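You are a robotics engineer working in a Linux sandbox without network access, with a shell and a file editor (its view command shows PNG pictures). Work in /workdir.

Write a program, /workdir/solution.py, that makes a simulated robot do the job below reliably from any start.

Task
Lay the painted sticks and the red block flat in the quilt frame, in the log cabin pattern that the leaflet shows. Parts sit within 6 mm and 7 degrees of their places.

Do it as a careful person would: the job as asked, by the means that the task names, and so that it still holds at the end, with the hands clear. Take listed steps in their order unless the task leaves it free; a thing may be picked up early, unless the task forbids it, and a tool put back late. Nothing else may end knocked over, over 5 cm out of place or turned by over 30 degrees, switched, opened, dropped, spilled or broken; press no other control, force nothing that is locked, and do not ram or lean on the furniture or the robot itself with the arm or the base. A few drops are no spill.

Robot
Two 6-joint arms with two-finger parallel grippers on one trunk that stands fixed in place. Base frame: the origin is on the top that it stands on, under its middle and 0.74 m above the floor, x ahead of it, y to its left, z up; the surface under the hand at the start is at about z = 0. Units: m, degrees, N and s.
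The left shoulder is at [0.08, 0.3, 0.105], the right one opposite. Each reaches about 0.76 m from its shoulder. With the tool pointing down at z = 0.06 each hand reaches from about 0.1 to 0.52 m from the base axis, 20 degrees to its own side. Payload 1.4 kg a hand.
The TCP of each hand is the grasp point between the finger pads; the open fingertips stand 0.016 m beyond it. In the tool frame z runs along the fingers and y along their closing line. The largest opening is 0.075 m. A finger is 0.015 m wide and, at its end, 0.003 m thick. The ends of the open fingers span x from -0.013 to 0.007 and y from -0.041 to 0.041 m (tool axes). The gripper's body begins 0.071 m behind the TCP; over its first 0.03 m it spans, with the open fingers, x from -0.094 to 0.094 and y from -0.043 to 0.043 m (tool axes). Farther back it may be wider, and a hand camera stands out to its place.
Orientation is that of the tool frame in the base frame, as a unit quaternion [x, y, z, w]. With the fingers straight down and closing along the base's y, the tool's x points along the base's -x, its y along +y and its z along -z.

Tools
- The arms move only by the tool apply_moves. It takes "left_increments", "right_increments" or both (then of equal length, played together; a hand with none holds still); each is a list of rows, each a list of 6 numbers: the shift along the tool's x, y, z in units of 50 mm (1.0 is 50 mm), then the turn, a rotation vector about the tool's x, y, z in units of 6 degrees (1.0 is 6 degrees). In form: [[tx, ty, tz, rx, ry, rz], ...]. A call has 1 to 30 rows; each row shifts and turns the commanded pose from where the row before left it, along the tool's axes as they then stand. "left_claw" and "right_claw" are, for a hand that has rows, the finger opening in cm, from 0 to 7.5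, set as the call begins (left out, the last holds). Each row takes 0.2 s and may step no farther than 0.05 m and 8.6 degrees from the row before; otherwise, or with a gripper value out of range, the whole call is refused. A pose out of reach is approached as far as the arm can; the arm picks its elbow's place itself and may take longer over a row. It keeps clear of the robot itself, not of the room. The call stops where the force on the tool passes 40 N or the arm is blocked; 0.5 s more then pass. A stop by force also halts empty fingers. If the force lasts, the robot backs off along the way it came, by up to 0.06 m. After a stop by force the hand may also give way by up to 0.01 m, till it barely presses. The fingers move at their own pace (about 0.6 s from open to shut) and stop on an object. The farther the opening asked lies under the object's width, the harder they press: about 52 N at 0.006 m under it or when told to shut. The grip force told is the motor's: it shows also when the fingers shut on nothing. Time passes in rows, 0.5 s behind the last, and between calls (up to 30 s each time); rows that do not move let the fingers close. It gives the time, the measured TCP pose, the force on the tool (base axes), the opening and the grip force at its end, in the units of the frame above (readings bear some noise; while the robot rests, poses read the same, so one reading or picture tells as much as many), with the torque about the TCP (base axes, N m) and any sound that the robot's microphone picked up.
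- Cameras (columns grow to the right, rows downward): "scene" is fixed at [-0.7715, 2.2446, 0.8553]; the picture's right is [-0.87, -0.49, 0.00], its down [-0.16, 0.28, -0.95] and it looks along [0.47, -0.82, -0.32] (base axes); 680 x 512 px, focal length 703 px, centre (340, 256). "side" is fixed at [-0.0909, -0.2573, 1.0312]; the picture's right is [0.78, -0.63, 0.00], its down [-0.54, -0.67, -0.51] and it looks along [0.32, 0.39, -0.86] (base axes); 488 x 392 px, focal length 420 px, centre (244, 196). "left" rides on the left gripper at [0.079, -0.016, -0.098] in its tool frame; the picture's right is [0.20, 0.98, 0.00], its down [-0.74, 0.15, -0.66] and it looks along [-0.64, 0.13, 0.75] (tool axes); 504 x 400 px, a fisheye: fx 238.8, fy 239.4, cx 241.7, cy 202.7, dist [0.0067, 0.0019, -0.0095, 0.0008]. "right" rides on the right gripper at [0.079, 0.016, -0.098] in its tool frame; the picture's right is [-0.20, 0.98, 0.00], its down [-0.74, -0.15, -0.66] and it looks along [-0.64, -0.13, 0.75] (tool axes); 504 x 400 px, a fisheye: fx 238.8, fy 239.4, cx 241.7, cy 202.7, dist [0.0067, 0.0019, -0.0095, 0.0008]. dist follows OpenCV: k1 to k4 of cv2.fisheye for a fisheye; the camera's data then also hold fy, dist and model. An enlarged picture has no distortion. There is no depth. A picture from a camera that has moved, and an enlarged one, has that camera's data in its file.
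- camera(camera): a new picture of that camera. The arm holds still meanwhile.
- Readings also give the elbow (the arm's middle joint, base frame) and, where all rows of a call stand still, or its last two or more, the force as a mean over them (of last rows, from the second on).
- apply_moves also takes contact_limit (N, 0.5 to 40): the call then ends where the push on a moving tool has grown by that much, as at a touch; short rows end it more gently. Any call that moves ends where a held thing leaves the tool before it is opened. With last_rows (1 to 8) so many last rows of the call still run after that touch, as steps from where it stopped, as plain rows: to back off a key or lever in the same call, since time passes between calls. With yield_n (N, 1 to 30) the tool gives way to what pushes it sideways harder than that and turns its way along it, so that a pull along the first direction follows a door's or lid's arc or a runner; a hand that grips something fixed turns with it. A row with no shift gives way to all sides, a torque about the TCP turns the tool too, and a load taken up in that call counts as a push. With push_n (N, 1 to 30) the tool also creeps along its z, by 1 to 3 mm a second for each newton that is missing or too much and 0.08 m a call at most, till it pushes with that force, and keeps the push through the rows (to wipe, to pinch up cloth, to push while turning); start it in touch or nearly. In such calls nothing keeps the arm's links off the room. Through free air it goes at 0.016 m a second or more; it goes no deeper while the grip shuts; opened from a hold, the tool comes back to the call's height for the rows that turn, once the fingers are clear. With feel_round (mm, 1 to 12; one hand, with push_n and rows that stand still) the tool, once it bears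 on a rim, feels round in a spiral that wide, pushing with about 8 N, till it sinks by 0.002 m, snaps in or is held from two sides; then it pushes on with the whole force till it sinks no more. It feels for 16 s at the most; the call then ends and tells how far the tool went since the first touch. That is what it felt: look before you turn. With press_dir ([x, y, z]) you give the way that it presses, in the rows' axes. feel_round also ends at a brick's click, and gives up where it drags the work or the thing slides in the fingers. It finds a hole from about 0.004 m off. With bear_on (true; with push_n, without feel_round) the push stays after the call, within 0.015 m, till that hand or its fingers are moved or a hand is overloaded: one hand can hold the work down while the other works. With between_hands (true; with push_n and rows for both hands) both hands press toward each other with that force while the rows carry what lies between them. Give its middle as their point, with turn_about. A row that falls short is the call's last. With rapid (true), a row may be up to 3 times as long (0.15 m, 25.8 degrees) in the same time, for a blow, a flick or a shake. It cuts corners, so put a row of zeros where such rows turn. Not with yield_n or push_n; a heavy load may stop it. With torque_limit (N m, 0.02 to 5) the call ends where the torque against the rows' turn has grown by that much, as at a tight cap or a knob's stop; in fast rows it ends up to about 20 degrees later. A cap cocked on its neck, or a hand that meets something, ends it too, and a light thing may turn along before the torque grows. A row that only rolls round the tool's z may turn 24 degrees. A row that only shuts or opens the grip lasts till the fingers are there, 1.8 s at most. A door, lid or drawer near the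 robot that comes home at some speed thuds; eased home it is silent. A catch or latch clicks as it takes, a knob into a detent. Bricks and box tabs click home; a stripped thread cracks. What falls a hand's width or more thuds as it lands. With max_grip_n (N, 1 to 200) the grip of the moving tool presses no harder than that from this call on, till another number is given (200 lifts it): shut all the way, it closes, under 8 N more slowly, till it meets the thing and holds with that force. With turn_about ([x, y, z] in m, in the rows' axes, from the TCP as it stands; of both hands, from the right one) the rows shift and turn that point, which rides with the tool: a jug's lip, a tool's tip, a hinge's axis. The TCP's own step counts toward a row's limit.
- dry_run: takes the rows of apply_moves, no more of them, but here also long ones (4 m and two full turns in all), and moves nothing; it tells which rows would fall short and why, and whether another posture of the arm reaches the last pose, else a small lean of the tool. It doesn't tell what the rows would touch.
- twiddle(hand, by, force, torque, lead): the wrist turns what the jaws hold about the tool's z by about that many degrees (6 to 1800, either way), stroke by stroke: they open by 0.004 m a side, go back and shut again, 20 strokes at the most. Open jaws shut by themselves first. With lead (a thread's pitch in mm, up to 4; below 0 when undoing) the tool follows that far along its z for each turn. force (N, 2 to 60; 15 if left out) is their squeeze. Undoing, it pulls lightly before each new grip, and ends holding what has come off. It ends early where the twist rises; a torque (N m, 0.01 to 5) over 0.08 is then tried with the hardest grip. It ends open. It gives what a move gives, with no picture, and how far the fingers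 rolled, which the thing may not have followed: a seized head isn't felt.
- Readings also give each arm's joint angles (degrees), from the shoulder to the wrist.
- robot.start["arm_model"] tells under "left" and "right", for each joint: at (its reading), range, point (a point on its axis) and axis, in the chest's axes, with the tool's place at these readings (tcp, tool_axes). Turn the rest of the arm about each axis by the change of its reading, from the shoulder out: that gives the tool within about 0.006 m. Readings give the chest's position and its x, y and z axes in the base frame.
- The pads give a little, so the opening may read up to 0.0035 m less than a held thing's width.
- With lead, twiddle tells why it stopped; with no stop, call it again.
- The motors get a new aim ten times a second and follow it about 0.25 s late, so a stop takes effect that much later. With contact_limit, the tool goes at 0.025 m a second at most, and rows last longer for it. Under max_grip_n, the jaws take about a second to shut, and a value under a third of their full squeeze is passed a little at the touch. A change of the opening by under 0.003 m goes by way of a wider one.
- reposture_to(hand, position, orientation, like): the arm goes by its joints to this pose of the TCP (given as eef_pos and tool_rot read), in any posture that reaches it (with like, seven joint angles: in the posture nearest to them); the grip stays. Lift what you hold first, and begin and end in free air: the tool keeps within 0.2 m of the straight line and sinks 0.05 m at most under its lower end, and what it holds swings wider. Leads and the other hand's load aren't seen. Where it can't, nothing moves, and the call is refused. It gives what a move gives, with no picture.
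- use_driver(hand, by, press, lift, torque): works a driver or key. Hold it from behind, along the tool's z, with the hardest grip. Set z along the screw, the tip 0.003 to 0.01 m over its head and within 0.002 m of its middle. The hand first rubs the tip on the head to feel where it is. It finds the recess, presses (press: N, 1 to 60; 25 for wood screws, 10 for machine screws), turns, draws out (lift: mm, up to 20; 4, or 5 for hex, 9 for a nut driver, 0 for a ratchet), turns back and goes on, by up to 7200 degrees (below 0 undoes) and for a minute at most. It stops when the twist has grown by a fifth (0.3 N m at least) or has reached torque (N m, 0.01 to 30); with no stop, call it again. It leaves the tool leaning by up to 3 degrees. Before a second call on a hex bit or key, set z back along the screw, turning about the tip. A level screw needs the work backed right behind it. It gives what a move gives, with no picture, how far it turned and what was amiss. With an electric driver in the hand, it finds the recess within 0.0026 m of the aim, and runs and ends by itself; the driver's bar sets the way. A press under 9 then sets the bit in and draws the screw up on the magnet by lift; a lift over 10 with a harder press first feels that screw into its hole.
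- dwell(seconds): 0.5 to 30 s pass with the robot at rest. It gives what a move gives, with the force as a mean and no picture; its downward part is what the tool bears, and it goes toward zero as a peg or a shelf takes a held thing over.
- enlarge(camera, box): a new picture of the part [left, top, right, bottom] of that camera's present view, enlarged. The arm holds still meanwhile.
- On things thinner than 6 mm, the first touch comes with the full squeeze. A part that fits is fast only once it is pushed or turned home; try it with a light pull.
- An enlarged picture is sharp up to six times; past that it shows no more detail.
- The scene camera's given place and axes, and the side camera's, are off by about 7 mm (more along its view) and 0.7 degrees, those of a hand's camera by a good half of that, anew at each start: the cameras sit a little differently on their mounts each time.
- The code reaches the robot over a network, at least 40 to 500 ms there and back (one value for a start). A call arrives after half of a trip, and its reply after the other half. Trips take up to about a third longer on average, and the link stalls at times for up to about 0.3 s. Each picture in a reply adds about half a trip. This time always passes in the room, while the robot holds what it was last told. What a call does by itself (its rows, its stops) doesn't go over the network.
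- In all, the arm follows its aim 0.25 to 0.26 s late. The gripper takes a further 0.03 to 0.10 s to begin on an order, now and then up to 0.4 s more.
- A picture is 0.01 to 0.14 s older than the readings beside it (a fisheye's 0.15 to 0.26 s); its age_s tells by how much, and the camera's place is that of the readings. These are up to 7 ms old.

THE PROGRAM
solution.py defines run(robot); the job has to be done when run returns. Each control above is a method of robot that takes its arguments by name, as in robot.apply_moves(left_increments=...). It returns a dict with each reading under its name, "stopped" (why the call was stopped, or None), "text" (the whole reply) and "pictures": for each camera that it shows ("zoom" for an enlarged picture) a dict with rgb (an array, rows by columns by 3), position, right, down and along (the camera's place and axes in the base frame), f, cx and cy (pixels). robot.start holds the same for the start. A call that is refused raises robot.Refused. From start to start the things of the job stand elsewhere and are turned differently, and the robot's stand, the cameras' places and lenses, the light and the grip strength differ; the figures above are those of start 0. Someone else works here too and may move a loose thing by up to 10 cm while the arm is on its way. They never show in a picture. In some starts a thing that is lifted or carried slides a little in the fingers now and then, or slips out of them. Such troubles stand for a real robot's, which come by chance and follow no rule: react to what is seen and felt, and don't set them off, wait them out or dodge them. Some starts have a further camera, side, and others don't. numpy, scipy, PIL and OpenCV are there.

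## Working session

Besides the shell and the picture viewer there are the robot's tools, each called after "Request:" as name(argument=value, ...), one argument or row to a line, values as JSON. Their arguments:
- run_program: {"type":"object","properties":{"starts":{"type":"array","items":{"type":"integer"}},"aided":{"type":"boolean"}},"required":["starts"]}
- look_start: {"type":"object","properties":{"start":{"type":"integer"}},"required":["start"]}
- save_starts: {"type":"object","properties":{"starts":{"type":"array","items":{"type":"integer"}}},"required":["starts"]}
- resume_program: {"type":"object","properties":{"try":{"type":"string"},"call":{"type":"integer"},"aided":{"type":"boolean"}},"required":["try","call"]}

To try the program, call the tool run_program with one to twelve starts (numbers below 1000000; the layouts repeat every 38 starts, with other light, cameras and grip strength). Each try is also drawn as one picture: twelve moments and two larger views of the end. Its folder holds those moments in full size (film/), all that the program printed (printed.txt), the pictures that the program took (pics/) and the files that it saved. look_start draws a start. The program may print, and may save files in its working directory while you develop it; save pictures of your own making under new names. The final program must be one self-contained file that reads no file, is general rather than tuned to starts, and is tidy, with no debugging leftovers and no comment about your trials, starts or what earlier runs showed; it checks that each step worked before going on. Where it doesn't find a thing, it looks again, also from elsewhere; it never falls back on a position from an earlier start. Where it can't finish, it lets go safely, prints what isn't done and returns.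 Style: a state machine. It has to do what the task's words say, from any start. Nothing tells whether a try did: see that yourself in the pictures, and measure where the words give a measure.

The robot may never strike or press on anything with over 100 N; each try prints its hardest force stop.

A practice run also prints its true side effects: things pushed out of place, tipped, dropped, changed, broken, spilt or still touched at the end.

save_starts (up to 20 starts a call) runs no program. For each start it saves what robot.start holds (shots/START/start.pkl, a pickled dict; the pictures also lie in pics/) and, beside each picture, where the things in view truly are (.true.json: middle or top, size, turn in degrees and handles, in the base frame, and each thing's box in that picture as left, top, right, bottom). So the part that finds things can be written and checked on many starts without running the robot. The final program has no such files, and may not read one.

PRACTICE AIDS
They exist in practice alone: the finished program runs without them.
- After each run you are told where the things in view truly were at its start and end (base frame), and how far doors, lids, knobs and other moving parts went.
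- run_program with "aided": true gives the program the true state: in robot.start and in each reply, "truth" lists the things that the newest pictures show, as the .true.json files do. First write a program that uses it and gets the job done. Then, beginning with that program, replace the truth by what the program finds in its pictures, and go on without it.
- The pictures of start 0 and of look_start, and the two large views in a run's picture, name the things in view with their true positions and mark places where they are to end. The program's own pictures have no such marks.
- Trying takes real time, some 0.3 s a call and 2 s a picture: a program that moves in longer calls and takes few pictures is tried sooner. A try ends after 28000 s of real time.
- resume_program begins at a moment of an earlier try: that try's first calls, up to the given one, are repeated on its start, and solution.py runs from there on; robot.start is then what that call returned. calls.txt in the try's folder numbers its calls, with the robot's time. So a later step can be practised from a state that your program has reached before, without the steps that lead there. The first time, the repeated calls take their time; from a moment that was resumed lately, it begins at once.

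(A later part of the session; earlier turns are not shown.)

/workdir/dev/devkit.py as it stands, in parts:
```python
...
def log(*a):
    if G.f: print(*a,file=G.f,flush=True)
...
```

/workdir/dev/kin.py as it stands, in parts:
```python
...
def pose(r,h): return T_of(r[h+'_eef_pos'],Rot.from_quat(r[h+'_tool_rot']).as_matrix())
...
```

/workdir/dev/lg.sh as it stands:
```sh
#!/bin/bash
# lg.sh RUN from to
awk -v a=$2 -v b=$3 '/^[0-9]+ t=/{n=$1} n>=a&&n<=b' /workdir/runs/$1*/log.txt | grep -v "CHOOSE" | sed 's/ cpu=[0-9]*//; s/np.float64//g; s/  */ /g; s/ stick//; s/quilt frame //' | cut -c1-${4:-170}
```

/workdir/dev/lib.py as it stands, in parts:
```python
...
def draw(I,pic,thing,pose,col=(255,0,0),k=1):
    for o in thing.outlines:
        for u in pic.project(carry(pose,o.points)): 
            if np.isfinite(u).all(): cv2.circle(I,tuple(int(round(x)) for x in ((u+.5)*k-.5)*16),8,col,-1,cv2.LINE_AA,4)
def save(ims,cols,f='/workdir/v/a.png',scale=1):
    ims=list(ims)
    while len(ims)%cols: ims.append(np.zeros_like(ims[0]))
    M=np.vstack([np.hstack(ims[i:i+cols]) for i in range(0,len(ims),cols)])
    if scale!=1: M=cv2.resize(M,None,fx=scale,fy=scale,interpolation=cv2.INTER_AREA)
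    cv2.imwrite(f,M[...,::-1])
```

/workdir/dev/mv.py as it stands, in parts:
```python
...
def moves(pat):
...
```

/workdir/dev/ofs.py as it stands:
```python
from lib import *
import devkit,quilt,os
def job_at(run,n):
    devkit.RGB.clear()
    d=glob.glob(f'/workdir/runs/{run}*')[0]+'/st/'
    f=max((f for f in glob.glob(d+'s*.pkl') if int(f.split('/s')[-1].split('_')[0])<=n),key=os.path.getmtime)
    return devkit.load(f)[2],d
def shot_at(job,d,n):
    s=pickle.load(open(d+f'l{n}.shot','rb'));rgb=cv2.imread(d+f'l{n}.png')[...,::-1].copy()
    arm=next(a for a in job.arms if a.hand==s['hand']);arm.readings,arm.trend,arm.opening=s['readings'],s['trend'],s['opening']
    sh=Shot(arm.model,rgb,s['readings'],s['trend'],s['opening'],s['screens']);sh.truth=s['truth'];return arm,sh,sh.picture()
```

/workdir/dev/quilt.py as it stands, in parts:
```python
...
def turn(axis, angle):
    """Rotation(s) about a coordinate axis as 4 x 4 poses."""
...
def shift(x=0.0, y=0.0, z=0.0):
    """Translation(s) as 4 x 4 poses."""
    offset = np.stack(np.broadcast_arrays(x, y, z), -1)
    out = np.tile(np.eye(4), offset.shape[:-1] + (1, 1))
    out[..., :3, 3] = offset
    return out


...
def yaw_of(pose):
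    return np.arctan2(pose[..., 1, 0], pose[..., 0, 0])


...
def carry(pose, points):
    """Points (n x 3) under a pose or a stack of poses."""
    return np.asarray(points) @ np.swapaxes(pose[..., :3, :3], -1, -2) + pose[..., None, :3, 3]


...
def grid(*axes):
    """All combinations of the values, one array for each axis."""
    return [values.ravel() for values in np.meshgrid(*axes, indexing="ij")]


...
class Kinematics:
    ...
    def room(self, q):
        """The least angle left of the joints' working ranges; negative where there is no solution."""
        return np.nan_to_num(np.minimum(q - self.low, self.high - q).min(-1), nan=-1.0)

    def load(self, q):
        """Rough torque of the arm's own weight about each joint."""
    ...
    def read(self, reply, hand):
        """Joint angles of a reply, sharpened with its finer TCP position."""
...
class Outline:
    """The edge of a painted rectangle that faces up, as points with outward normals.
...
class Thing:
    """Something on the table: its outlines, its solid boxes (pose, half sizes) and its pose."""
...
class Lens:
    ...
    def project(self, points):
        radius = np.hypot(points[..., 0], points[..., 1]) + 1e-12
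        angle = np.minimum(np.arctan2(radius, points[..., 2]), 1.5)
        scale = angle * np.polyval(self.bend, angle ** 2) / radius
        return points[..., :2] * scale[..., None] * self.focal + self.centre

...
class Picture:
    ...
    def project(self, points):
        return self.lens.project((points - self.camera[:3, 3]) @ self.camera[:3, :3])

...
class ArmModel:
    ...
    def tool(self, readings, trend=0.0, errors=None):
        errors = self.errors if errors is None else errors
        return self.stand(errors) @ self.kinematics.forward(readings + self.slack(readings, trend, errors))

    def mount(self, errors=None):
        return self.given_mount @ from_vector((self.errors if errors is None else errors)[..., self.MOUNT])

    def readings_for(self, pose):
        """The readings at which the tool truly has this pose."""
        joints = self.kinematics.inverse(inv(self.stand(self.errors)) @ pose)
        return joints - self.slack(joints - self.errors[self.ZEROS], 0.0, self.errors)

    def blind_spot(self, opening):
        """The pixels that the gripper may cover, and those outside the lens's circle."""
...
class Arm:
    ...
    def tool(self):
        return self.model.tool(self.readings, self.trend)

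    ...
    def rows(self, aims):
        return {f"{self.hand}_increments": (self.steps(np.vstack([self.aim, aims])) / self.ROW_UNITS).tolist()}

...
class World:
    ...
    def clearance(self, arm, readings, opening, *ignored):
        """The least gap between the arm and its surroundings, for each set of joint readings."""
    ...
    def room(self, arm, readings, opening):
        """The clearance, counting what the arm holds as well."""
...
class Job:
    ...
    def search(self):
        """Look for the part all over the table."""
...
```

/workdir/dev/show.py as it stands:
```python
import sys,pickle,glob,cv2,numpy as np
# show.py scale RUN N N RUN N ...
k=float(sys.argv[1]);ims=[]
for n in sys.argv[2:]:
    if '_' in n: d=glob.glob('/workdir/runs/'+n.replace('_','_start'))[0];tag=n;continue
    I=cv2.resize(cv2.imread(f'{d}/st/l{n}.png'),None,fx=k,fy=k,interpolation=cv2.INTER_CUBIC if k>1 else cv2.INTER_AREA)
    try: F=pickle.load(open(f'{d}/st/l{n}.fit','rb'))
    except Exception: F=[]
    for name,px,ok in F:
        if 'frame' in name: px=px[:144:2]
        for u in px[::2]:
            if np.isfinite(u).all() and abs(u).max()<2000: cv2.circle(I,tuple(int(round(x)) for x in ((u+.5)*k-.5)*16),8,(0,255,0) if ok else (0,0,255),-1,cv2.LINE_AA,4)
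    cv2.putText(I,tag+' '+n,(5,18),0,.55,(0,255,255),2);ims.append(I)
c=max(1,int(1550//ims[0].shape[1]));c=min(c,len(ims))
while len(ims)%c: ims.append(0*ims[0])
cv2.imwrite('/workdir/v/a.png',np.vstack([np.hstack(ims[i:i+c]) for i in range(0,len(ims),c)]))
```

View /workdir/v/a.png

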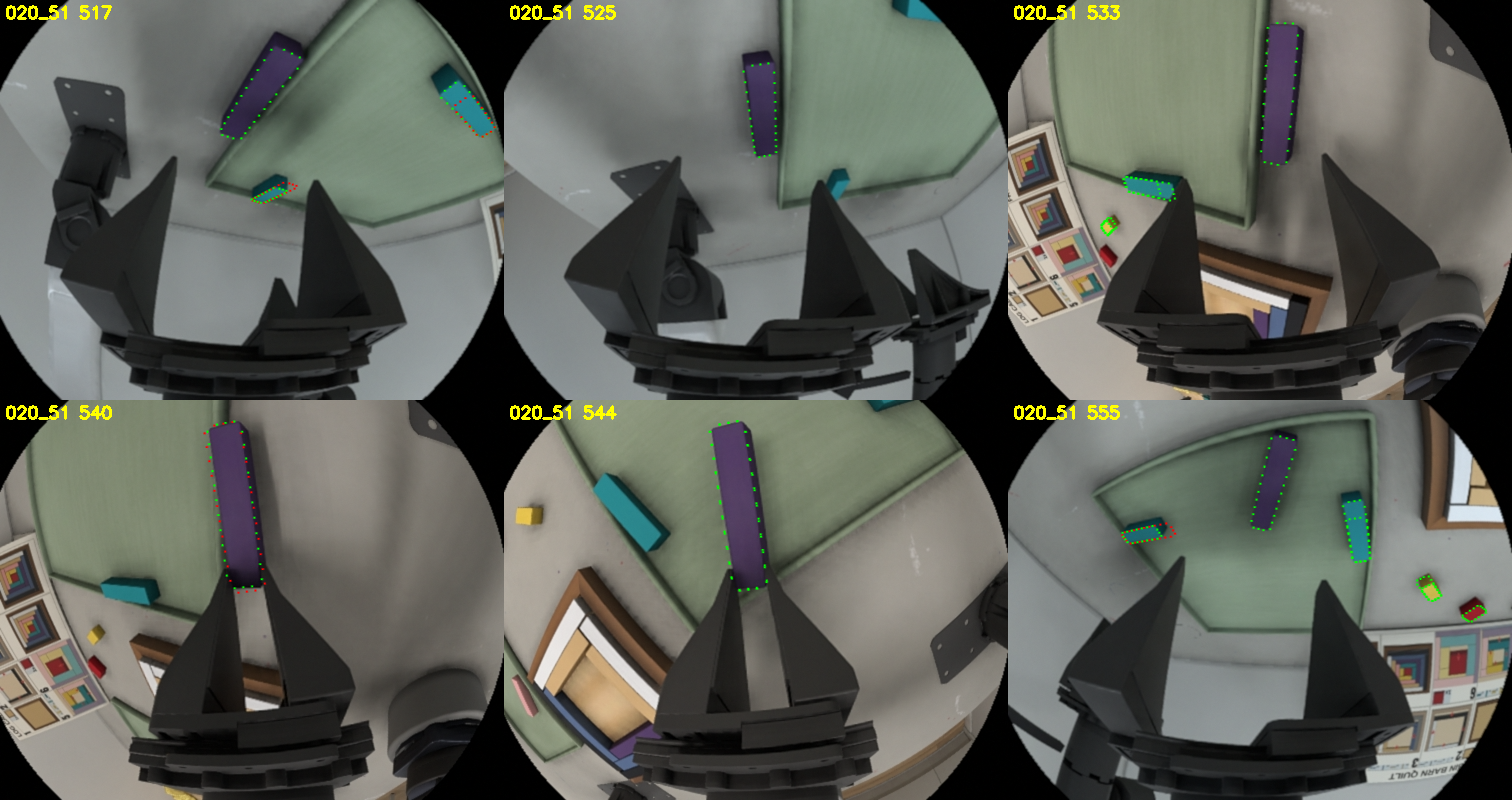

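```bash
cd /workdir/dev; cat > t44.py <<'E'
from ofs import *
run=sys.argv[1];ims=[]
for n in map(int,sys.argv[2:]):
    job,d=job_at(run,n-1);arm,sh,pic=shot_at(job,d,n);I=sh.rgb.copy()
    for t in job.world.trays:
        hx,hy=t.boxes[1][1][1],t.boxes[0][1][1]
        draw(I,pic,Thing('t',[Outline(hx,hy,TRAY_TOP,'green')],[]),t.pose)
    cv2.putText(I,str(n),(5,18),0,.55,(255,255,0),2);ims.append(I)
save(ims,3)
E
python t44.py 020_start51 517 533 540 544 555 692
```

```text
(no output)
```

View /workdir/v/a.png

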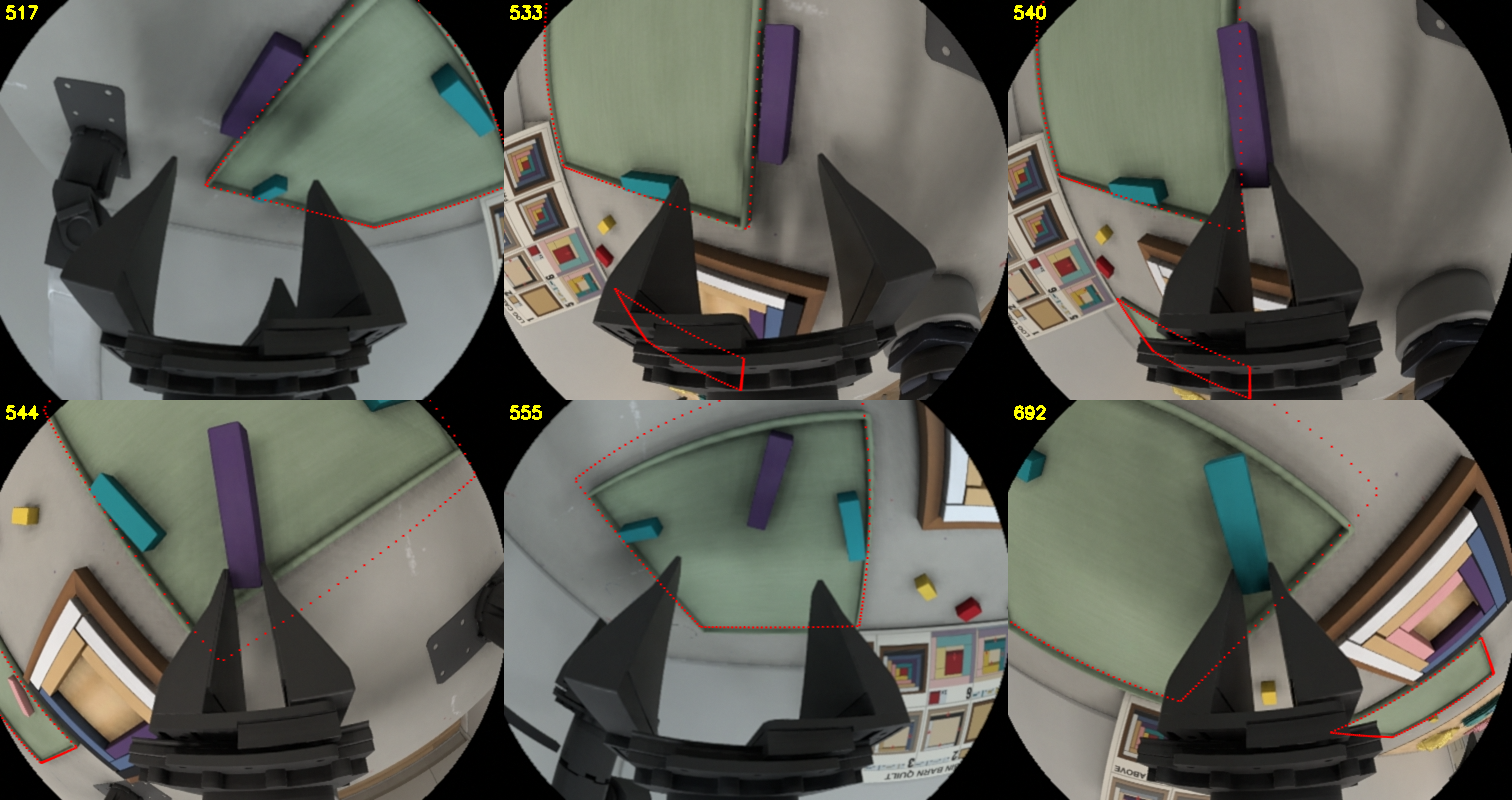

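```bash
cd /workdir; python - <<'E'
import pickle
for n in (533,540,544,555): print(pickle.load(open(f'runs/020_start51/st/l{n}.shot','rb'))['truth'].get('short purple stick'))
E
dev/lg.sh 020_start38 1102 1190 170 | grep -v "dry left" | head -50;  dev/lg.sh 020_start39 762 1070 210 | awk '/dry /{n++; if(n%25!=1) next} {print}' | head -70
```

```text
{'name': 'short purple stick', 'centre': [0.182, -0.158, 0.009], 'size': [0.09, 0.018, 0.018], 'yaw': 90.0, 'tilt': 0, 'foot_top_z': [0.0, 0.018]}
{'name': 'short purple stick', 'centre': [0.185, -0.147, 0.027], 'size': [0.09, 0.018, 0.018], 'yaw': 101.0, 'tilt': 10, 'foot_top_z': [0.011, 0.042]}
{'name': 'short purple stick', 'centre': [0.273, -0.13, 0.04], 'size': [0.09, 0.018, 0.018], 'yaw': 150.0, 'tilt': 12, 'foot_top_z': [0.025, 0.054]}
{'name': 'short purple stick', 'centre': [0.274, -0.131, 0.014], 'size': [0.09, 0.018, 0.018], 'yaw': 151.0, 'tilt': 0, 'foot_top_z': [0.005, 0.023]}
1102 t=1700 PLAN red block 
1102 t=1700 DRAG red block at [661. 557.6 10.5] yaw 48
 DEV 1104 [-0.2 1.6 -2.4 0.2 0.6 -0.2] q [ 33.7 48.6 36.3 42.9 24.1 -50.1]
 DEV 1105 [ 0. 1.4 -1.8 0.8 0.4 0. ] q [ 33.5 50.8 35.6 42.2 24.3 -50.3]
 anchor 1106 resync
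 look 1107 left tcp [632.8 562.4 137.6]
 go 1110 drag miss [-1. 3.3 2.6] F [-6.8, -2.9, 1.9]
 go 1111 drag miss [ 0.7 -0.8 0.8] F [7.2, 5.5, 0.1]
 look 1115 left tcp [534.3 560.4 117. ]
1115 t=1728 PLAN red block 
1115 t=1728 DRAG red block at [664. 557.7 9.6] yaw 47
 look 1118 left tcp [632.3 573.2 154.7]
 go 1121 drag miss [-0.1 2. 2. ] F [-6.2, -3.1, 1.0]
 go 1122 drag miss [ 0.4 -1.5 0. ] F [4.7, 2.2, -0.2]
 look 1126 left tcp [535.4 562.8 108. ]
1126 t=1751 PLAN red block 
1126 t=1751 DRAG red block at [666.2 557.7 9.7] yaw 47
 DEV 1128 [-0.2 -1.1 1.1 -1.4 0.5 -0.2] q [ 33. 45.8 46.6 27.1 24.8 -52.6]
 anchor 1129 resync
 look 1130 left tcp [639.9 562.5 153.9]
 go 1133 drag miss [ 2.3 -1.5 5.6] F [-3.8, -2.9, 1.7]
 go 1134 drag miss [ 0.3 -1.7 2. ] F [5.3, 4.0, 0.4]
 look 1138 left tcp [538.9 566.4 105.9]
1138 t=1779 PLAN red block 
1138 t=1779 DRAG red block at [667.2 558.2 9.5] yaw 47
 look 1141 left tcp [642.2 564.8 152.7]
 go 1144 drag miss [-0.7 2.2 1.2] F [-5.1, -3.1, 1.3]
 go 1145 drag miss [-0. -1.6 -0. ] F [5.3, 2.6, -0.5]
 look 1149 left tcp [537.6 562. 113.8]
1149 t=1806 PLAN red block 
1149 t=1806 DRAG red block at [668.7 557.6 9.4] yaw 48
 look 1152 left tcp [638.8 563.4 143. ]
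 go 1155 drag miss [-1. 3.3 2.9] F [1.3, 1.4, 1.9]
 go 1156 drag miss [-0.3 -3.2 1.3] F [-1.8, -2.1, -2.1]
 look 1160 left tcp [538.9 560.6 116.3]
1160 t=1833 PLAN red block 
1160 t=1833 DRAG red block at [668.1 557.7 9.6] yaw 48
 look 1163 left tcp [637.4 562.1 144.4]
 go 1166 drag miss [-2.5 1.7 -0.6] F [2.6, 2.0, 0.7]
 go 1167 drag miss [-0.9 -3.1 1.7] F [-7.5, -7.6, -2.6]
 look 1171 left tcp [538.1 562.5 130.1]
1171 t=1860 PLAN red block 
1171 t=1860 DRAG red block at [668.3 558.3 9.5] yaw 49
 look 1174 left tcp [638.4 562.9 145.9]
 go 1177 drag miss [-0.8 2.8 0.2] F [-3.6, -2.0, 1.0]
 go 1178 drag miss [ 0.7 -1.2 1. ] F [5.0, 3.9, -0.5]
 look 1182 left tcp [538.3 561.9 133.1]
1182 t=1887 PLAN red block 
1182 t=1887 DRAG red block at [671.8 559.2 9.9] yaw 48
 TROUBLE no hand can get at it
762 t=1268 PLAN short teal 
 dry right hand would fall short: row 20, 21, 22, 23, 24, 25, 26, 27, 28 (row 20: the arm would meet the robot's body; short by 0.012 m and 1.0 degrees; no
786 t=1274 DRAG short teal at [ 130.7 -232.7 9. ] yaw 130
 look 789 left tcp [ 196.9 -115.7 120.7]
 dry left hand would fall short: row 30 (row 30: the arm would meet the other arm; short by 0.013 m and 3.0 degrees; no clear posture reaches the last pose
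 TROUBLE the left arm has no free way
794 t=1286 RECOVER short teal 
 anchor 795 recover
795 t=1290 PLAN short teal 
820 t=1296 DRAG short teal at [ 130.8 -233.2 9. ] yaw 130
 look 823 left tcp [ 185.1 -119. 136.5]
 dry left hand would fall short: row 28, 29, 30 (row 28: the arm would meet the other arm; short by 0.005 m and 0.0 degrees; no clear posture reaches the l
 TROUBLE the left arm has no free way
828 t=1308 RECOVER short teal 
 anchor 829 recover
829 t=1312 PLAN short teal 
 dry right hand would fall short: row 20, 21, 22, 23, 24, 25, 26, 27, 28 (row 20: the arm would meet the robot's body; short by 0.015 m and 3.0 degrees; no
854 t=1318 DRAG short teal at [ 130.6 -231.9 9.3] yaw 130
 look 857 left tcp [ 184.9 -230. 125.7]
 TROUBLE the left arm has no free way
862 t=1331 RECOVER short teal 
 anchor 863 recover
863 t=1335 PLAN short teal 
 dry right hand would fall short: row 21, 22, 23, 24, 25, 26, 27, 28 (row 21: the arm would meet the robot's body; short by 0.025 m and 3.0 degrees; no cle
888 t=1341 DRAG short teal at [ 130.1 -231.6 9.3] yaw 129
 look 891 left tcp [ 194.8 -228.4 96.5]
 SHORT 893 row 9 (row 9: the arm would meet the other arm; short by 0.004 m and 2.0 degrees) q [75.7, 32.4, 0.0, 92.1, 7.7, 82.6, 61.0]
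 anchor 894 send
 TROUBLE the left arm fell short of its mark
894 t=1359 RECOVER short teal 
 anchor 896 recover
896 t=1362 PLAN short teal 
 dry right hand would fall short: row 21 (row 21: the arm would meet the robot's body; short by 0.018 m and 2.0 degrees; no clear posture reaches the last 
921 t=1369 DRAG short teal at [ 131. -232.1 9. ] yaw 130
 look 925 left tcp [ 150.9 -210.9 82.1]
 fit part short teal s d [ 0.5 0.2 -0.2 -0.1 -0.1 0.6] vis [0. 0.1 1. 0.8] sup [0. 0.1 1. 0.8] str 0.1
 look 928 left tcp [ 164.7 -203.5 76.6]
 fit part short teal s d [-0.1 -0.2 -0.3 -0.1 -0.1 0.4] vis [0. 0.6 1. 0.4] sup [0. 0.6 1. 0.4] str 0.2
 DEV 930 [ 0.4 1.2 -1.4 1.4 2. 0.4] q [-80.1 28.3 89.3 13.5 21.8 89.6]
 anchor 931 resync
 SHORT 932 row 4 (row 4: the arm would meet the robot's body; short by 0.004 m and 1.0 degrees) q [80.2, 29.4, 0.0, 102.9, 0.2, 67.8, -89.6]
 anchor 933 send
 TROUBLE the left arm fell short of its mark
933 t=1395 RECOVER short teal 
 anchor 935 recover
935 t=1398 PLAN short teal 
949 t=1409 APPROACH short teal at [ 131.3 -232. 8.7] yaw 130 right RELAY grasp [-25. 0. 12.9] z [0.5, -0.0, -0.87] open 30
 look 952 right tcp [ 217.9 -259.2 71.1]
952 t=1416 GRASP short teal 
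 SHORT 954 row 7 (row 7: the arm would meet the robot's body; short by 0.006 m and 2.0 degrees) q [-15.8, -10.4, 0.0, 143.4, 63.7, 70.9, 31.5]
 anchor 955 send
 TROUBLE the right arm fell short of its mark
955 t=1420 RECOVER short teal 
 fingers 956 30.6 -> 30.2
 anchor 958 recover
958 t=1424 PLAN short teal 
967 t=1424 APPROACH short teal at [ 129.9 -232.9 7. ] yaw 130 right direct grasp [-3. 0. 14.9] z [0.5, -0.0, -0.87] open 30
 look 970 right tcp [ 198.6 -259.1 93.8]
970 t=1429 GRASP short teal 
 dry right hand would fall short: row 24 (row 24: the arm would meet the robot's body; short by 0.022 m and 3.0 degrees; no clear posture reaches the last 
 TROUBLE the right arm has no free way
995 t=1429 RECOVER short teal 
 anchor 996 recover
996 t=1437 PLAN short teal 
 dry right hand would fall short: row 20, 21, 22, 23, 24, 25, 26, 27, 28 (row 20: the arm would meet the robot's body; short by 0.018 m and 4.0 degrees; no
1020 t=1437 APPROACH short teal at [ 130.9 -232.5 8.9] yaw 130 right RELAY grasp [-25. 0. 12.9] z [0.5, -0.0, -0.87] open 30
 SHORT 1022 row 6 (row 6: the arm would meet the robot's body; short by 0.006 m and 3.0 degrees) q [-16.4, -18.0, 0.0, 139.3, 70.3, 69.7, 37.0]
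 anchor 1023 send
 look 1024 right tcp [ 173.1 -251.1 64.8]
1024 t=1448 GRASP short teal 
```

```bash
cd /workdir; python dev/show.py 1 020_38 1107 1115 1163 020_39 789 857 952; ls runs/020_start38/film | head -20
```

```text
00_0s.png
01_56s.png
02_110s.png
03_179s.png
04_305s.png
05_472s.png
06_732s.png
07_960s.png
08_1188s.png
09_1389s.png
10_1710s.png
11_1908s.png
```

View /workdir/v/a.png

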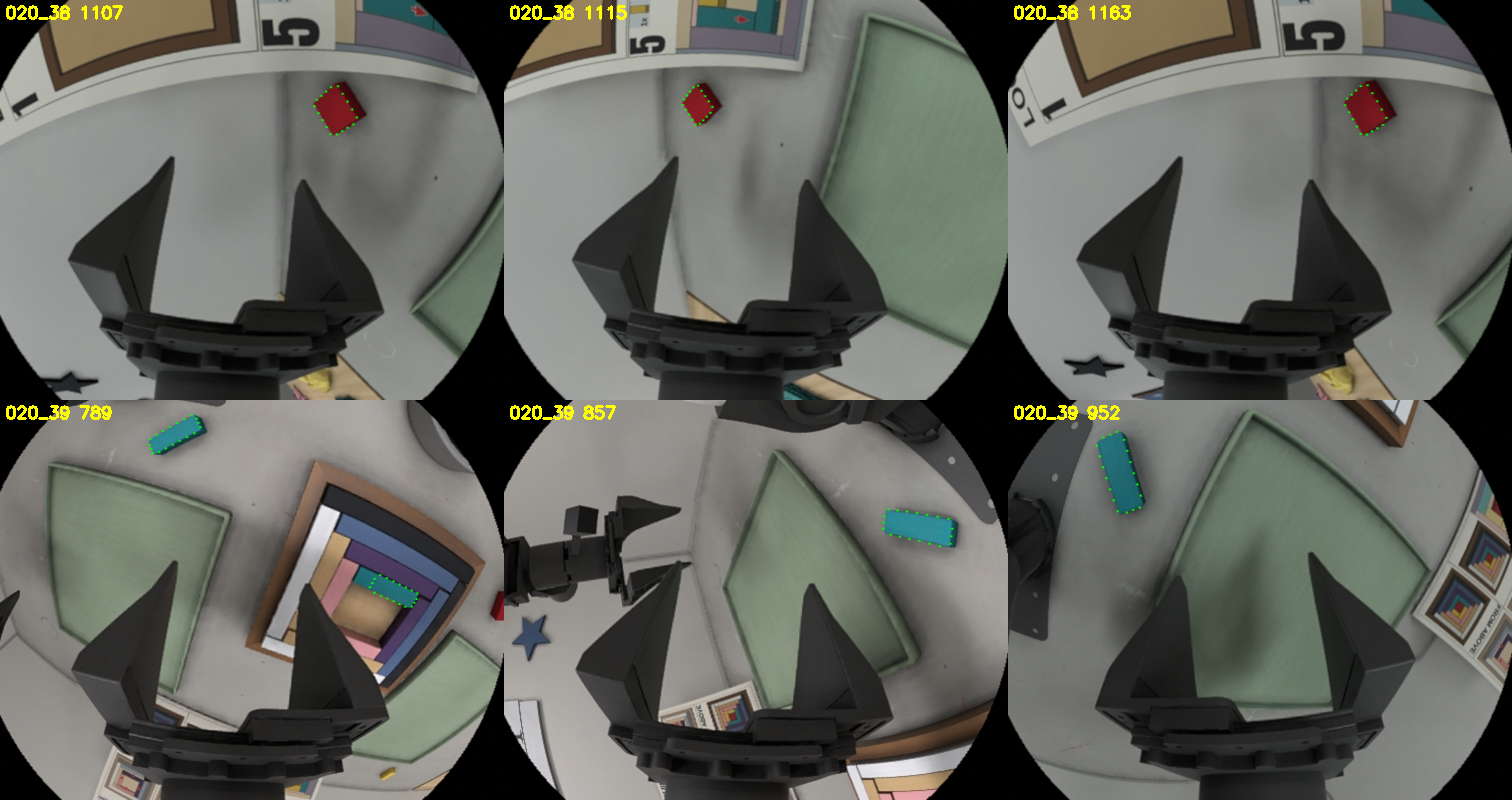

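```bash
cd /workdir/dev; cat > t45.py <<'E'
from ofs import *
job,d=job_at('020_start38',1102);w=job.world;P=job.planner;p=job.part;arm=job.arms[0]
print('ranges',arm.kinematics.low/DEG,arm.kinematics.high/DEG,'leaflet',w.leaflet.pose[:3,3],yaw_of(w.leaflet.pose)/DEG,p.pose[:3,3],arm.kinematics.links,arm.kinematics.tcp)
x,y=p.pose[:2,3]-arm.kinematics.base
for off in (-15,0,15,28):
  tips=p.pose[:3,3]+np.r_[x,y,0]/np.hypot(x,y)*off*MM
  tilts,rolls,pitches=grid(DEG*np.arange(-40,41,10),DEG*np.arange(-105,106,15),DEG*np.arange(0,85,4))
  T=shift(*tips)@turn(2,np.arctan2(y,x))@turn(1,-pitches)@DOWN@turn(0,tilts)@turn(2,rolls)@shift(0,0,-TIP)
  q=arm.model.readings_for(T);ok=arm.kinematics.room(q)>0
  for op in (0,.06):
    g=w.clearance(arm,q[ok],op,p);L=w.leaflet;g2=w.clearance(arm,q[ok],op,p,L)
    i=g.argmax();j=g2.argmax();print(off,op,'n',ok.sum(),'best gap %.1f'%(g[i]*1e3),np.r_[tilts[ok][i],rolls[ok][i],pitches[ok][i]]/DEG,(g>0.0007).sum(),'w/o leaflet %.1f'%(g2[j]*1e3),(g2>.0007).sum(), 'minpitch',pitches[ok].min()/DEG)
E
python t45.py
```

```text
ranges [-167.   -82.    12.   -68.2  -82.  -112. ] [142.  112.  155.2  95.8  82.  112. ] leaflet [0.5 0.3 0. ] 0.0 [0.7 0.6 0. ] [0.3 0.3 0.1] [0.  0.  0.2]
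-15 0 n 1585 best gap 7.5 [ 30. -60.  48.] 15 w/o leaflet 8.9 288 minpitch 28.0
-15 0.06 n 1585 best gap -1.5 [20. 15. 40.] 0 w/o leaflet 4.7 5 minpitch 28.0
0 0 n 1462 best gap 4.8 [ 30. -60.  52.] 6 w/o leaflet 8.8 244 minpitch 32.0
0 0.06 n 1462 best gap -2.9 [20. 15. 44.] 0 w/o leaflet 3.6 1 minpitch 32.0
15 0 n 1328 best gap -2.6 [ 30. -75.  56.] 0 w/o leaflet 8.6 198 minpitch 36.0
15 0.06 n 1328 best gap -8.0 [10. 15. 48.] 0 w/o leaflet -1.2 0 minpitch 36.0
28 0 n 1207 best gap -14.9 [ 30. 105.  40.] 0 w/o leaflet 8.6 149 minpitch 40.0
28 0.06 n 1207 best gap -14.9 [ 30. 105.  40.] 0 w/o leaflet -6.3 0 minpitch 40.0
```

View /workdir/runs/020_start38/film/10_1710s.png

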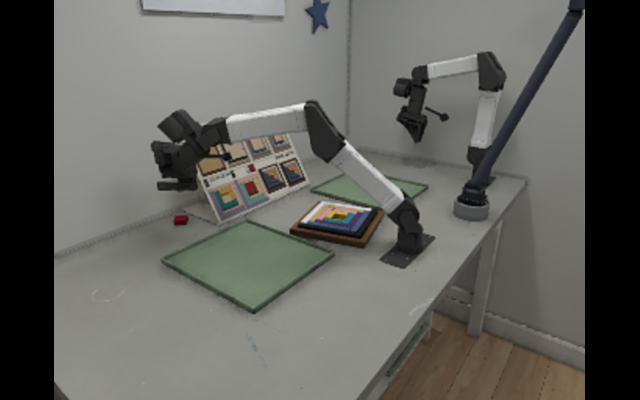

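```bash
cd /workdir; python - <<'E'
import glob,re,numpy as np
H=[];O=[]
for d in sorted(glob.glob('runs/020_*')):
    L=open(d+'/log.txt').read().split('\n');state=None;prev=None
    for i,l in enumerate(L):
        m=re.match(r'\d+ t=\d+ cpu=\d+ (\w+) (.*)',l)
        if m:
            if m[1]!='CHOOSE': prev,state,part=state,m[1],m[2]
        if state=='INSERT' and 'heights' in l and 'fit hold' in L[i-1]:
            h=np.array(re.search(r'\[(.*?)\]',l)[1].split(),float);g=[x for x in L[i-5:i] if ' go ' in x][-1]
            mz=float(re.search(r'miss \[(.*?)\]',g)[1].split()[2])
            if 'red' in part: print(d[-7:],h,g.strip())
            else: H.append([h.max(),mz])
        if state=='PRESS' and 'press miss' in l and 'press miss' not in L[i-1]: print('    ',part,l.strip())
        if state=='CHECK' and 'offset' in l: O.append([prev=='PUSH',*np.array(re.search(r'\[(.*?)\]',l)[1].split(),float)])
H=np.array(H);O=np.array(O);np.set_printoptions(precision=1,suppress=True)
print(np.percentile(H,[0,5,50,95,99,100],axis=0).T)
for k in (0,1): print(np.percentile(O[O[:,0]==k,1:],[0,5,50,95,100],axis=0).T)
E
```

```text
start40 [14.1 15.1] go 961 insert miss [0.2 0.3 5. ] F [-3.9, -0.3, 2.0]
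     red block  go 969 press miss [-0.1  1.6  3.4] F [2.9, -0.6, 7.0]
start41 [10.5 10.9] go 898 insert miss [ 1.  -1.   1.1] F [0.0, 0.5, 1.7]
     red block  go 905 press miss [ 0.8 -0.3  3.8] F [1.7, -0.1, 7.7]
start42 [7.9 8.2] go 861 insert miss [-0.1 -0.  -1.4] F [-3.5, -2.0, -0.4]
     red block  go 869 press miss [0.2 1.3 3.4] F [1.2, 0.0, 5.4]
start43 [8.9 8.9] go 967 insert miss [-0.2 -0.9 -0.5] F [-2.0, 3.2, -1.1]
     red block  go 974 press miss [-1.1 -0.7  3.1] F [-0.2, -2.7, 5.1]
start44 [14.3 14.5] go 945 insert miss [1.3 0.2 4.6] F [-1.9, -0.1, 3.8]
     red block  go 953 press miss [-0.8  2.  11.1] F [1.1, -1.6, 9.9]
start46 [ 9.5 10.2] go 905 insert miss [0.4 0.9 0.3] F [-1.6, -0.1, 0.9]
     red block  go 912 press miss [-1.1 -0.5  3.3] F [1.1, -0.7, 4.0]
start48 [14.7 14.4] go 921 insert miss [0.8 0.6 4.9] F [-0.9, -0.3, 3.6]
     red block  go 929 press miss [-10.1  -8.6   9.2] F [-0.7, -1.3, 8.3]
start49 [ 9.5 10.1] go 1001 insert miss [-0.6  0.3  0.3] F [2.8, 2.5, 0.1]
     red block  go 1008 press miss [0.7 1.1 3.5] F [1.3, -0.1, 3.9]
start51 [10.5 10.9] go 899 insert miss [ 0.5 -0.3  1.3] F [-0.2, -0.3, 0.5]
     red block  go 906 press miss [ 1.4 -1.4  3.5] F [1.8, -3.4, 5.8]
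start53 [8.1 8.7] go 986 insert miss [ 0.1  0.1 -0.9] F [-3.3, -1.8, -0.8]
     red block  go 994 press miss [-0.2 -0.7  3.5] F [-0.7, 0.2, 4.4]
[[-2.3 -1.6  0.2  3.   4.9  5. ]
 [-1.5 -0.8  1.   3.5  4.6  5.1]]
[[-4.  -2.  -0.1  1.8  3.7]
 [-2.7  8.3 11.6 16.2 43.8]
 [-3.7 -2.1  0.   1.9  3.3]
 [-0.8 -0.4 -0.1  0.3  1. ]
 [-2.2 -0.8  0.1  0.9  1.5]
 [-2.1 -0.8  0.   0.9  2. ]]
[[-2.8 -1.8 -0.1  1.9  2.5]
 [-4.1 -2.3 -0.4  1.3  2.6]
 [-3.2 -1.9  0.1  1.6  2.7]
 [-1.5 -0.7  0.   0.3  0.9]
 [-1.6 -0.9  0.   1.1  2.1]
 [-1.2 -0.7  0.   1.7  5.1]]
```

```bash
cd /workdir/dev; cat > t46.py <<'E'
from ofs import *
Arm.allows=lambda s,w:True
for d in sorted(glob.glob('../runs/020_*')):
    M=[];f=open(d+'/moves.pkl','rb')
    while True:
        try:M.append(pickle.load(f))
        except EOFError:break
    shots=sorted(int(x.split('/l')[-1][:-5]) for x in glob.glob(d+'/st/l*.shot'))
    D=[m for m in M if 'drag' in m['who'] and 'go' in m['who']]
    for a,b in zip(D[::2],D[1::2]):
        job,dd=job_at(d.split('/')[-1],a['n']);p=job.part;arm=next(x for x in job.arms if x.hand==a['hand'])
        t0,t1=(carry(arm.model.tool(m['a']),[(0,0,TIP)])[0] for m in(a,b));z=arm.model.tool(a['a'])[:3,2]
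        T=lambda n:pickle.load(open(dd+f'l{n}.shot','rb'))['truth'].get(p.name)
        u,v=T(max(n for n in shots if n<a['n'])),T(min(n for n in shots if n>b['n']))
        print(d[-2:],p.name[:12],'tip in part',carry(inv(p.pose),[t0])[0]*1e3//1,'way',(t1-t0)@p.pose[:3,:2]*1e3//1,'pitch %.0f'%(np.arccos(-z[2])/DEG),'moved',u and v and ((np.array(v['centre'])-u['centre'])@p.pose[:3,:2]*1e3//1,v['yaw']-u['yaw'],v['tilt']))
E
python t46.py
```

```text
38 short beige  tip in part [-15. -13.  -8.] way [97. 88.] pitch 55 moved (array([14., 23.]), -3.0, 0)
38 short beige  tip in part [-14. -14.  -9.] way [90. 95.] pitch 47 moved (array([44., 88.]), 6.0, 0)
38 short yellow tip in part [ -7. -17. -17.] way [  8. 129.] pitch 63 moved (array([ 0., 13.]), 2.0, 0)
38 short yellow tip in part [  0. -16.  -7.] way [-21. 130.] pitch 60 moved (array([-1., 13.]), -2.0, 0)
38 short yellow tip in part [ -1. -12. -15.] way [-26. 127.] pitch 55 moved (array([-7., 30.]), -3.0, 0)
38 short yellow tip in part [  2. -16. -12.] way [-34. 125.] pitch 47 moved (array([-12.,  81.]), -11.0, 0)
38 red block tip in part [-18.  12. -11.] way [-70.  81.] pitch 47 moved (array([ 1., -2.]), 1.0, 0)
38 red block tip in part [-15.  16.  -7.] way [-73.  79.] pitch 50 moved (array([ 1., -2.]), 0.0, 0)
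38 red block tip in part [-18.  17. -12.] way [-69.  80.] pitch 50 moved (array([ 0., -1.]), 0.0, 0)
38 red block tip in part [-18.  16. -10.] way [-70.  81.] pitch 50 moved (array([ 1., -2.]), 0.0, 0)
38 red block tip in part [-17.  16.  -7.] way [-70.  81.] pitch 50 moved (array([0., 0.]), 0.0, 0)
38 red block tip in part [-18.  17. -10.] way [-69.  81.] pitch 50 moved (array([0., 0.]), 0.0, 0)
38 red block tip in part [-19.  16. -11.] way [-68.  82.] pitch 50 moved (array([0., 0.]), 0.0, 0)
42 long pink st tip in part [  8. -14. -13.] way [-47.  58.] pitch 38 moved (array([-18.,  42.]), -2.0, 0)
43 short teal s tip in part [-2. -3. -7.] way [-77. -30.] pitch 3 moved (array([-6., -3.]), 0.0, 0)
43 short teal s tip in part [ 2.  1. -6.] way [-78. -31.] pitch 7 moved (array([-7., -2.]), -1.0, 0)
43 short teal s tip in part [31. 14. -7.] way [-76. -33.] pitch 20 moved (array([-10., -22.]), 8.0, 0)
44 long yellow  tip in part [-24. -16. -12.] way [108.  71.] pitch 43 moved (array([59., 67.]), 1.0, 0)
48 short pink s tip in part [-46.   0.   0.] way [135.  -1.] pitch 0 moved (array([115.,  12.]), 11.0, 0)
48 short yellow tip in part [ 11. -13. -10.] way [-78. 106.] pitch 35 moved (array([-27.,  71.]), -32.0, 0)
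51 short purple tip in part [ 1.  2. -9.] way [15. 26.] pitch 19 moved (array([2., 3.]), 0.0, 0)
53 long yellow  tip in part [ 2.  4. -3.] way [-3. 32.] pitch 11 moved (array([ 0., 14.]), -1.0, 90)
53 red block tip in part [ 32.  -4. -12.] way [-134.  -10.] pitch 47 moved (array([-114.,    8.]), -29.0, 0)
```

```bash
cd /workdir/dev; cat > t47.py <<'E'
from ofs import *
# pictures in which the other (parked) hand shows largest
best=[]
for run in ('020_start39','020_start43','020_start51'):
    job,d=job_at(run,10**5)
    for f in glob.glob(d+'l*.shot'):
        s=pickle.load(open(f,'rb'));arm=next(a for a in job.arms if a.hand==s['hand']);cam=arm.model.tool(s['readings'])@arm.model.mount()
        hand=s['screens'][-2][0]@shift(z=.09);p=carry(inv(cam)@hand,[(0,0,-.08)])[0];r=np.linalg.norm(p)
        if p[2]/r>.72 and not arm.model.blind_spot(s['opening'])[tuple(arm.model.lens.project(p)[::-1].astype(int).clip(0,399))]:
            e=(inv(hand)@cam)[:3,3]-(0,0,-.08);best.append((r,run,int(f.split('/l')[-1][:-5]),hand,e/np.linalg.norm(e)))
best.sort(key=lambda b:b[0]);ims=[]
for r,run,n,hand,e in [b for b in best if abs(b[4][1])>.6][:4]+[b for b in best if abs(b[4][1])<.6][:2]:
    job,d=job_at(run,10**5);arm,sh,pic=shot_at(job,d,n);c=pic.project(carry(hand,[(0,0,-.08)]))[0];k=500/(.3/r*240)
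    A=np.float32([[k,0,250-k*c[0]],[0,k,200-k*c[1]]]);I=cv2.warpAffine(sh.rgb,A,(500,400),flags=cv2.INTER_CUBIC);I=(255*(I/255.)**.6).astype(np.uint8)
    for u in pic.project(carry(hand,HAND_SKIN)): cv2.circle(I,tuple((A@np.r_[u,1]).astype(int)),2,(255,0,0),-1)
    print(r,run,n,e);ims.append(I)
save(ims,3)
E
python t47.py
```

```text
0.29495553989032325 020_start43 95 [ 0.2  0.9 -0.3]
0.3354701760061574 020_start39 100 [ 0.3  0.9 -0.2]
0.34551917589717585 020_start51 99 [ 0.3  0.9 -0.2]
0.36097534683735144 020_start39 46 [ 0.5 -0.8 -0.3]
0.3027992740284108 020_start39 857 [ 0.9  0.4 -0. ]
0.5806856495483611 020_start43 119 [ 0.8 -0.5 -0.2]
```

View /workdir/v/a.png

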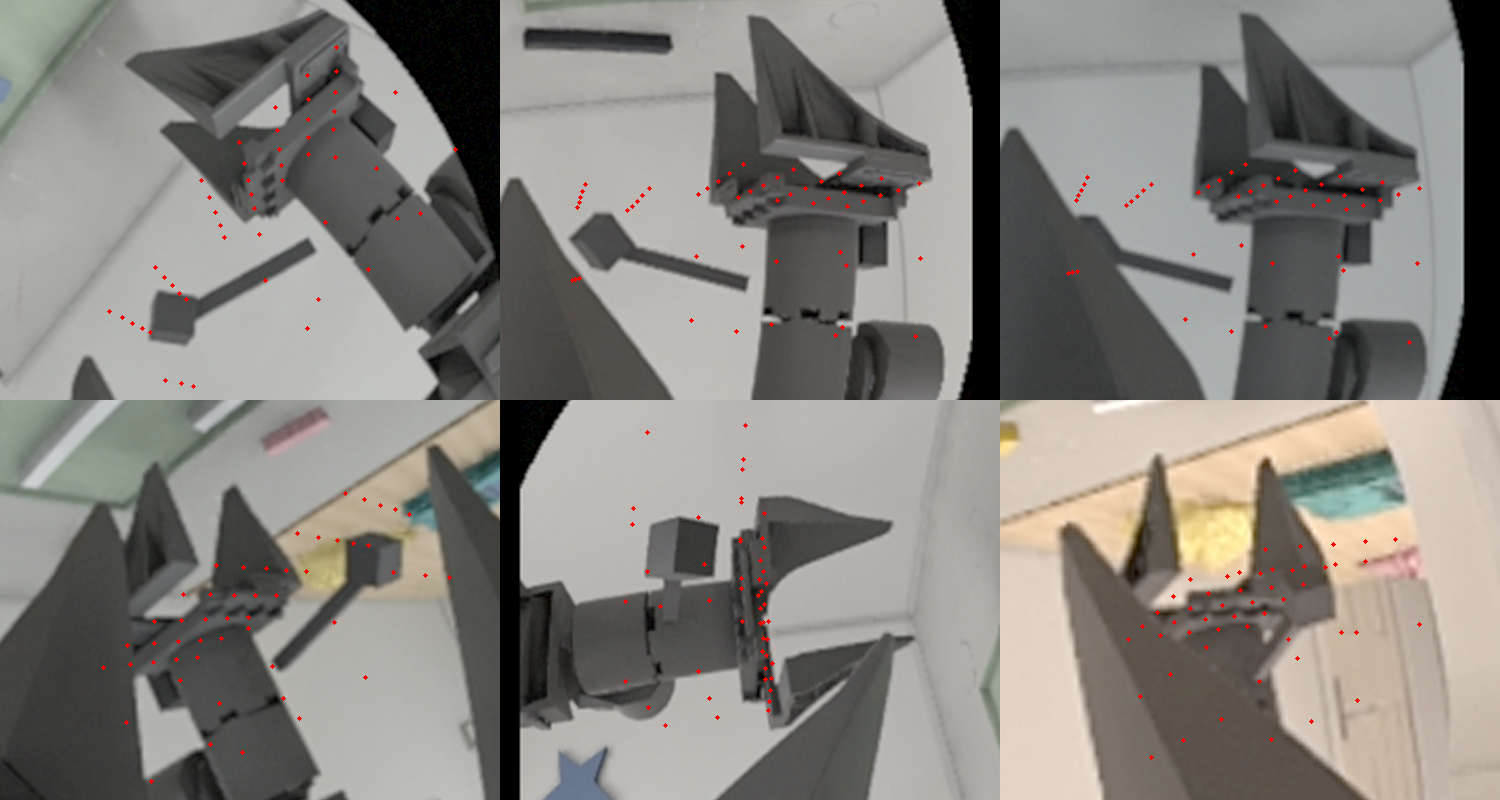

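```bash
cd /workdir/dev; cat > t45.py <<'E'
from ofs import *
np.set_printoptions(precision=2)
job,d=job_at('020_start38',1102);w=job.world;P=job.planner;p=job.part;arm=job.arms[0]
print('leaflet',w.leaflet.pose[:3,3]*1e3,yaw_of(w.leaflet.pose)/DEG,p.pose[:3,3]*1e3,yaw_of(p.pose)/DEG,'frame',w.frame.pose[:3,3]*1e3)
x,y=p.pose[:2,3]-arm.kinematics.base;rg=np.random.default_rng(0)
def test(name,tips,op,n=60000):
    tilts,rolls,pitches=(rg.uniform((-20,-112,20),(60,112,75),(n,3))*DEG).T
    T=shift(*tips)@turn(2,np.arctan2(y,x))@turn(1,-pitches)@DOWN@turn(0,tilts)@turn(2,rolls)@shift(0,0,-TIP)
    q=arm.model.readings_for(T);ok=arm.kinematics.room(q)>0
    if op: ok&=abs(T[:,2,1])<.2
    g=np.concatenate([w.clearance(arm,c,op,p) for c in np.array_split(q[ok],30)]);i=g.argmax();t=T[ok][i]
    print(name,'best gap %.1f'%(g[i]*1e3),np.r_[tilts[ok][i],rolls[ok][i],pitches[ok][i]]/DEG,(g>0.0007).sum(),'closing dir %.0f'%(np.arctan2(t[1,1],t[0,1])/DEG),'dz',t[2,1].round(2))
c=p.pose[:3,3]*(1,1,0)
for off in (-8,0,8):
    for op in (.05,.06): test(f'pinch {off} {op}',c+(off*MM,0,.011),op)
for a in range(0,360,45): test(f'hook {a}',c+(.03*np.cos(a*DEG),.03*np.sin(a*DEG),.009),0)
E
python t45.py
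```

```text
leaflet [545.83 288.89   0.  ] 0.0 [661.04 557.59  10.49] 47.62885059286891 frame [275.75 297.26   3.22]
pinch -8 0.05 best gap -3.0 [15.77 18.89 40.64] 0 closing dir 89 dz 0.02
pinch -8 0.06 best gap -2.9 [14.13 13.44 41.16] 0 closing dir 94 dz -0.03
pinch 0 0.05 best gap -2.1 [17.67 15.13 44.3 ] 0 closing dir 90 dz -0.03
pinch 0 0.06 best gap -2.2 [20.33 12.97 43.67] 0 closing dir 90 dz -0.09
pinch 8 0.05 best gap -1.3 [15.85 11.78 45.49] 0 closing dir 94 dz -0.04
pinch 8 0.06 best gap -0.4 [17.74 14.32 44.61] 0 closing dir 91 dz -0.04
hook 0 best gap -8.8 [ 41.49 101.98  46.87] 0 closing dir 8 dz 0.81
hook 45 best gap -0.4 [35.71 98.32 46.74] 0 closing dir 12 dz 0.78
hook 90 best gap 6.4 [ 28.72 -70.43  53.82] 104 closing dir 169 dz -0.86
hook 135 best gap 6.7 [ 22.25 -68.89  43.57] 754 closing dir 173 dz -0.74
hook 180 best gap 6.9 [ 22.09 -63.32  37.18] 1414 closing dir 169 dz -0.67
hook 225 best gap 6.9 [ 25.04 -61.31  37.97] 660 closing dir 166 dz -0.7
hook 270 best gap 6.4 [ 34.56 -66.56  52.65] 134 closing dir 162 dz -0.87
hook 315 best gap -5.7 [ 40.74 -70.06  59.23] 0 closing dir 161 dz -0.92
```

```bash
cd /workdir/dev; cat > t48.py <<'E'
from ofs import *
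import re
np.set_printoptions(precision=1)
for D in sorted(glob.glob('../runs/020_*')):
    run=D.split('/')[-1];job,d=job_at(run,10**5);L=open(D+'/log.txt').read().split('\n');rows=[];cur=None
    off=None
    for i,l in enumerate(L):
        m=re.match(r'\d+ t=\d+ cpu=\d+ (\w+) (\w+ \w+)',l)
        if m:
            state=m[1];part=next((p for p in job.world.parts if p.name.startswith(m[2])),None)
            if state=='GRASP': cur=[];rows.append((part.name,cur))
        if l.strip().startswith('look') and state in('GRASP','BRING','INSERT','PUT_DOWN'):
            n=int(l.split()[1]);s=pickle.load(open(d+f'l{n}.shot','rb'));t=s['truth'].get(part.name);arm=next(a for a in job.arms if a.hand==s['hand'])
            if off is None and 'quilt frame' in s['truth']: off=np.r_[job.world.frame.pose[:2,3]-s['truth']['quilt frame']['centre'][:2],0]
            if t and off is not None:
                T=arm.model.tool(s['readings'],s['trend']);cur.append(carry(inv(T),[t['centre']+off])[0]*1e3)
    big=[(n[:12],np.array(c)[:,0]) for n,c in rows if len(c)>1 and np.ptp(np.array(c)[:,0])>4.5]
    print(run,len(rows),'ptp med %.1f'%np.median([np.ptp(np.array(c)[:,0]) for n,c in rows if len(c)>1]),big)
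E
python t48.py
```

```text
Traceback (most recent call last):
  File "/workdir/dev/t48.py", line 12, in <module>
    if l.strip().startswith('look') and state in('GRASP','BRING','INSERT','PUT_DOWN'):
                                        ^^^^^
NameError: name 'state' is not defined. Did you mean: 'save'?
```

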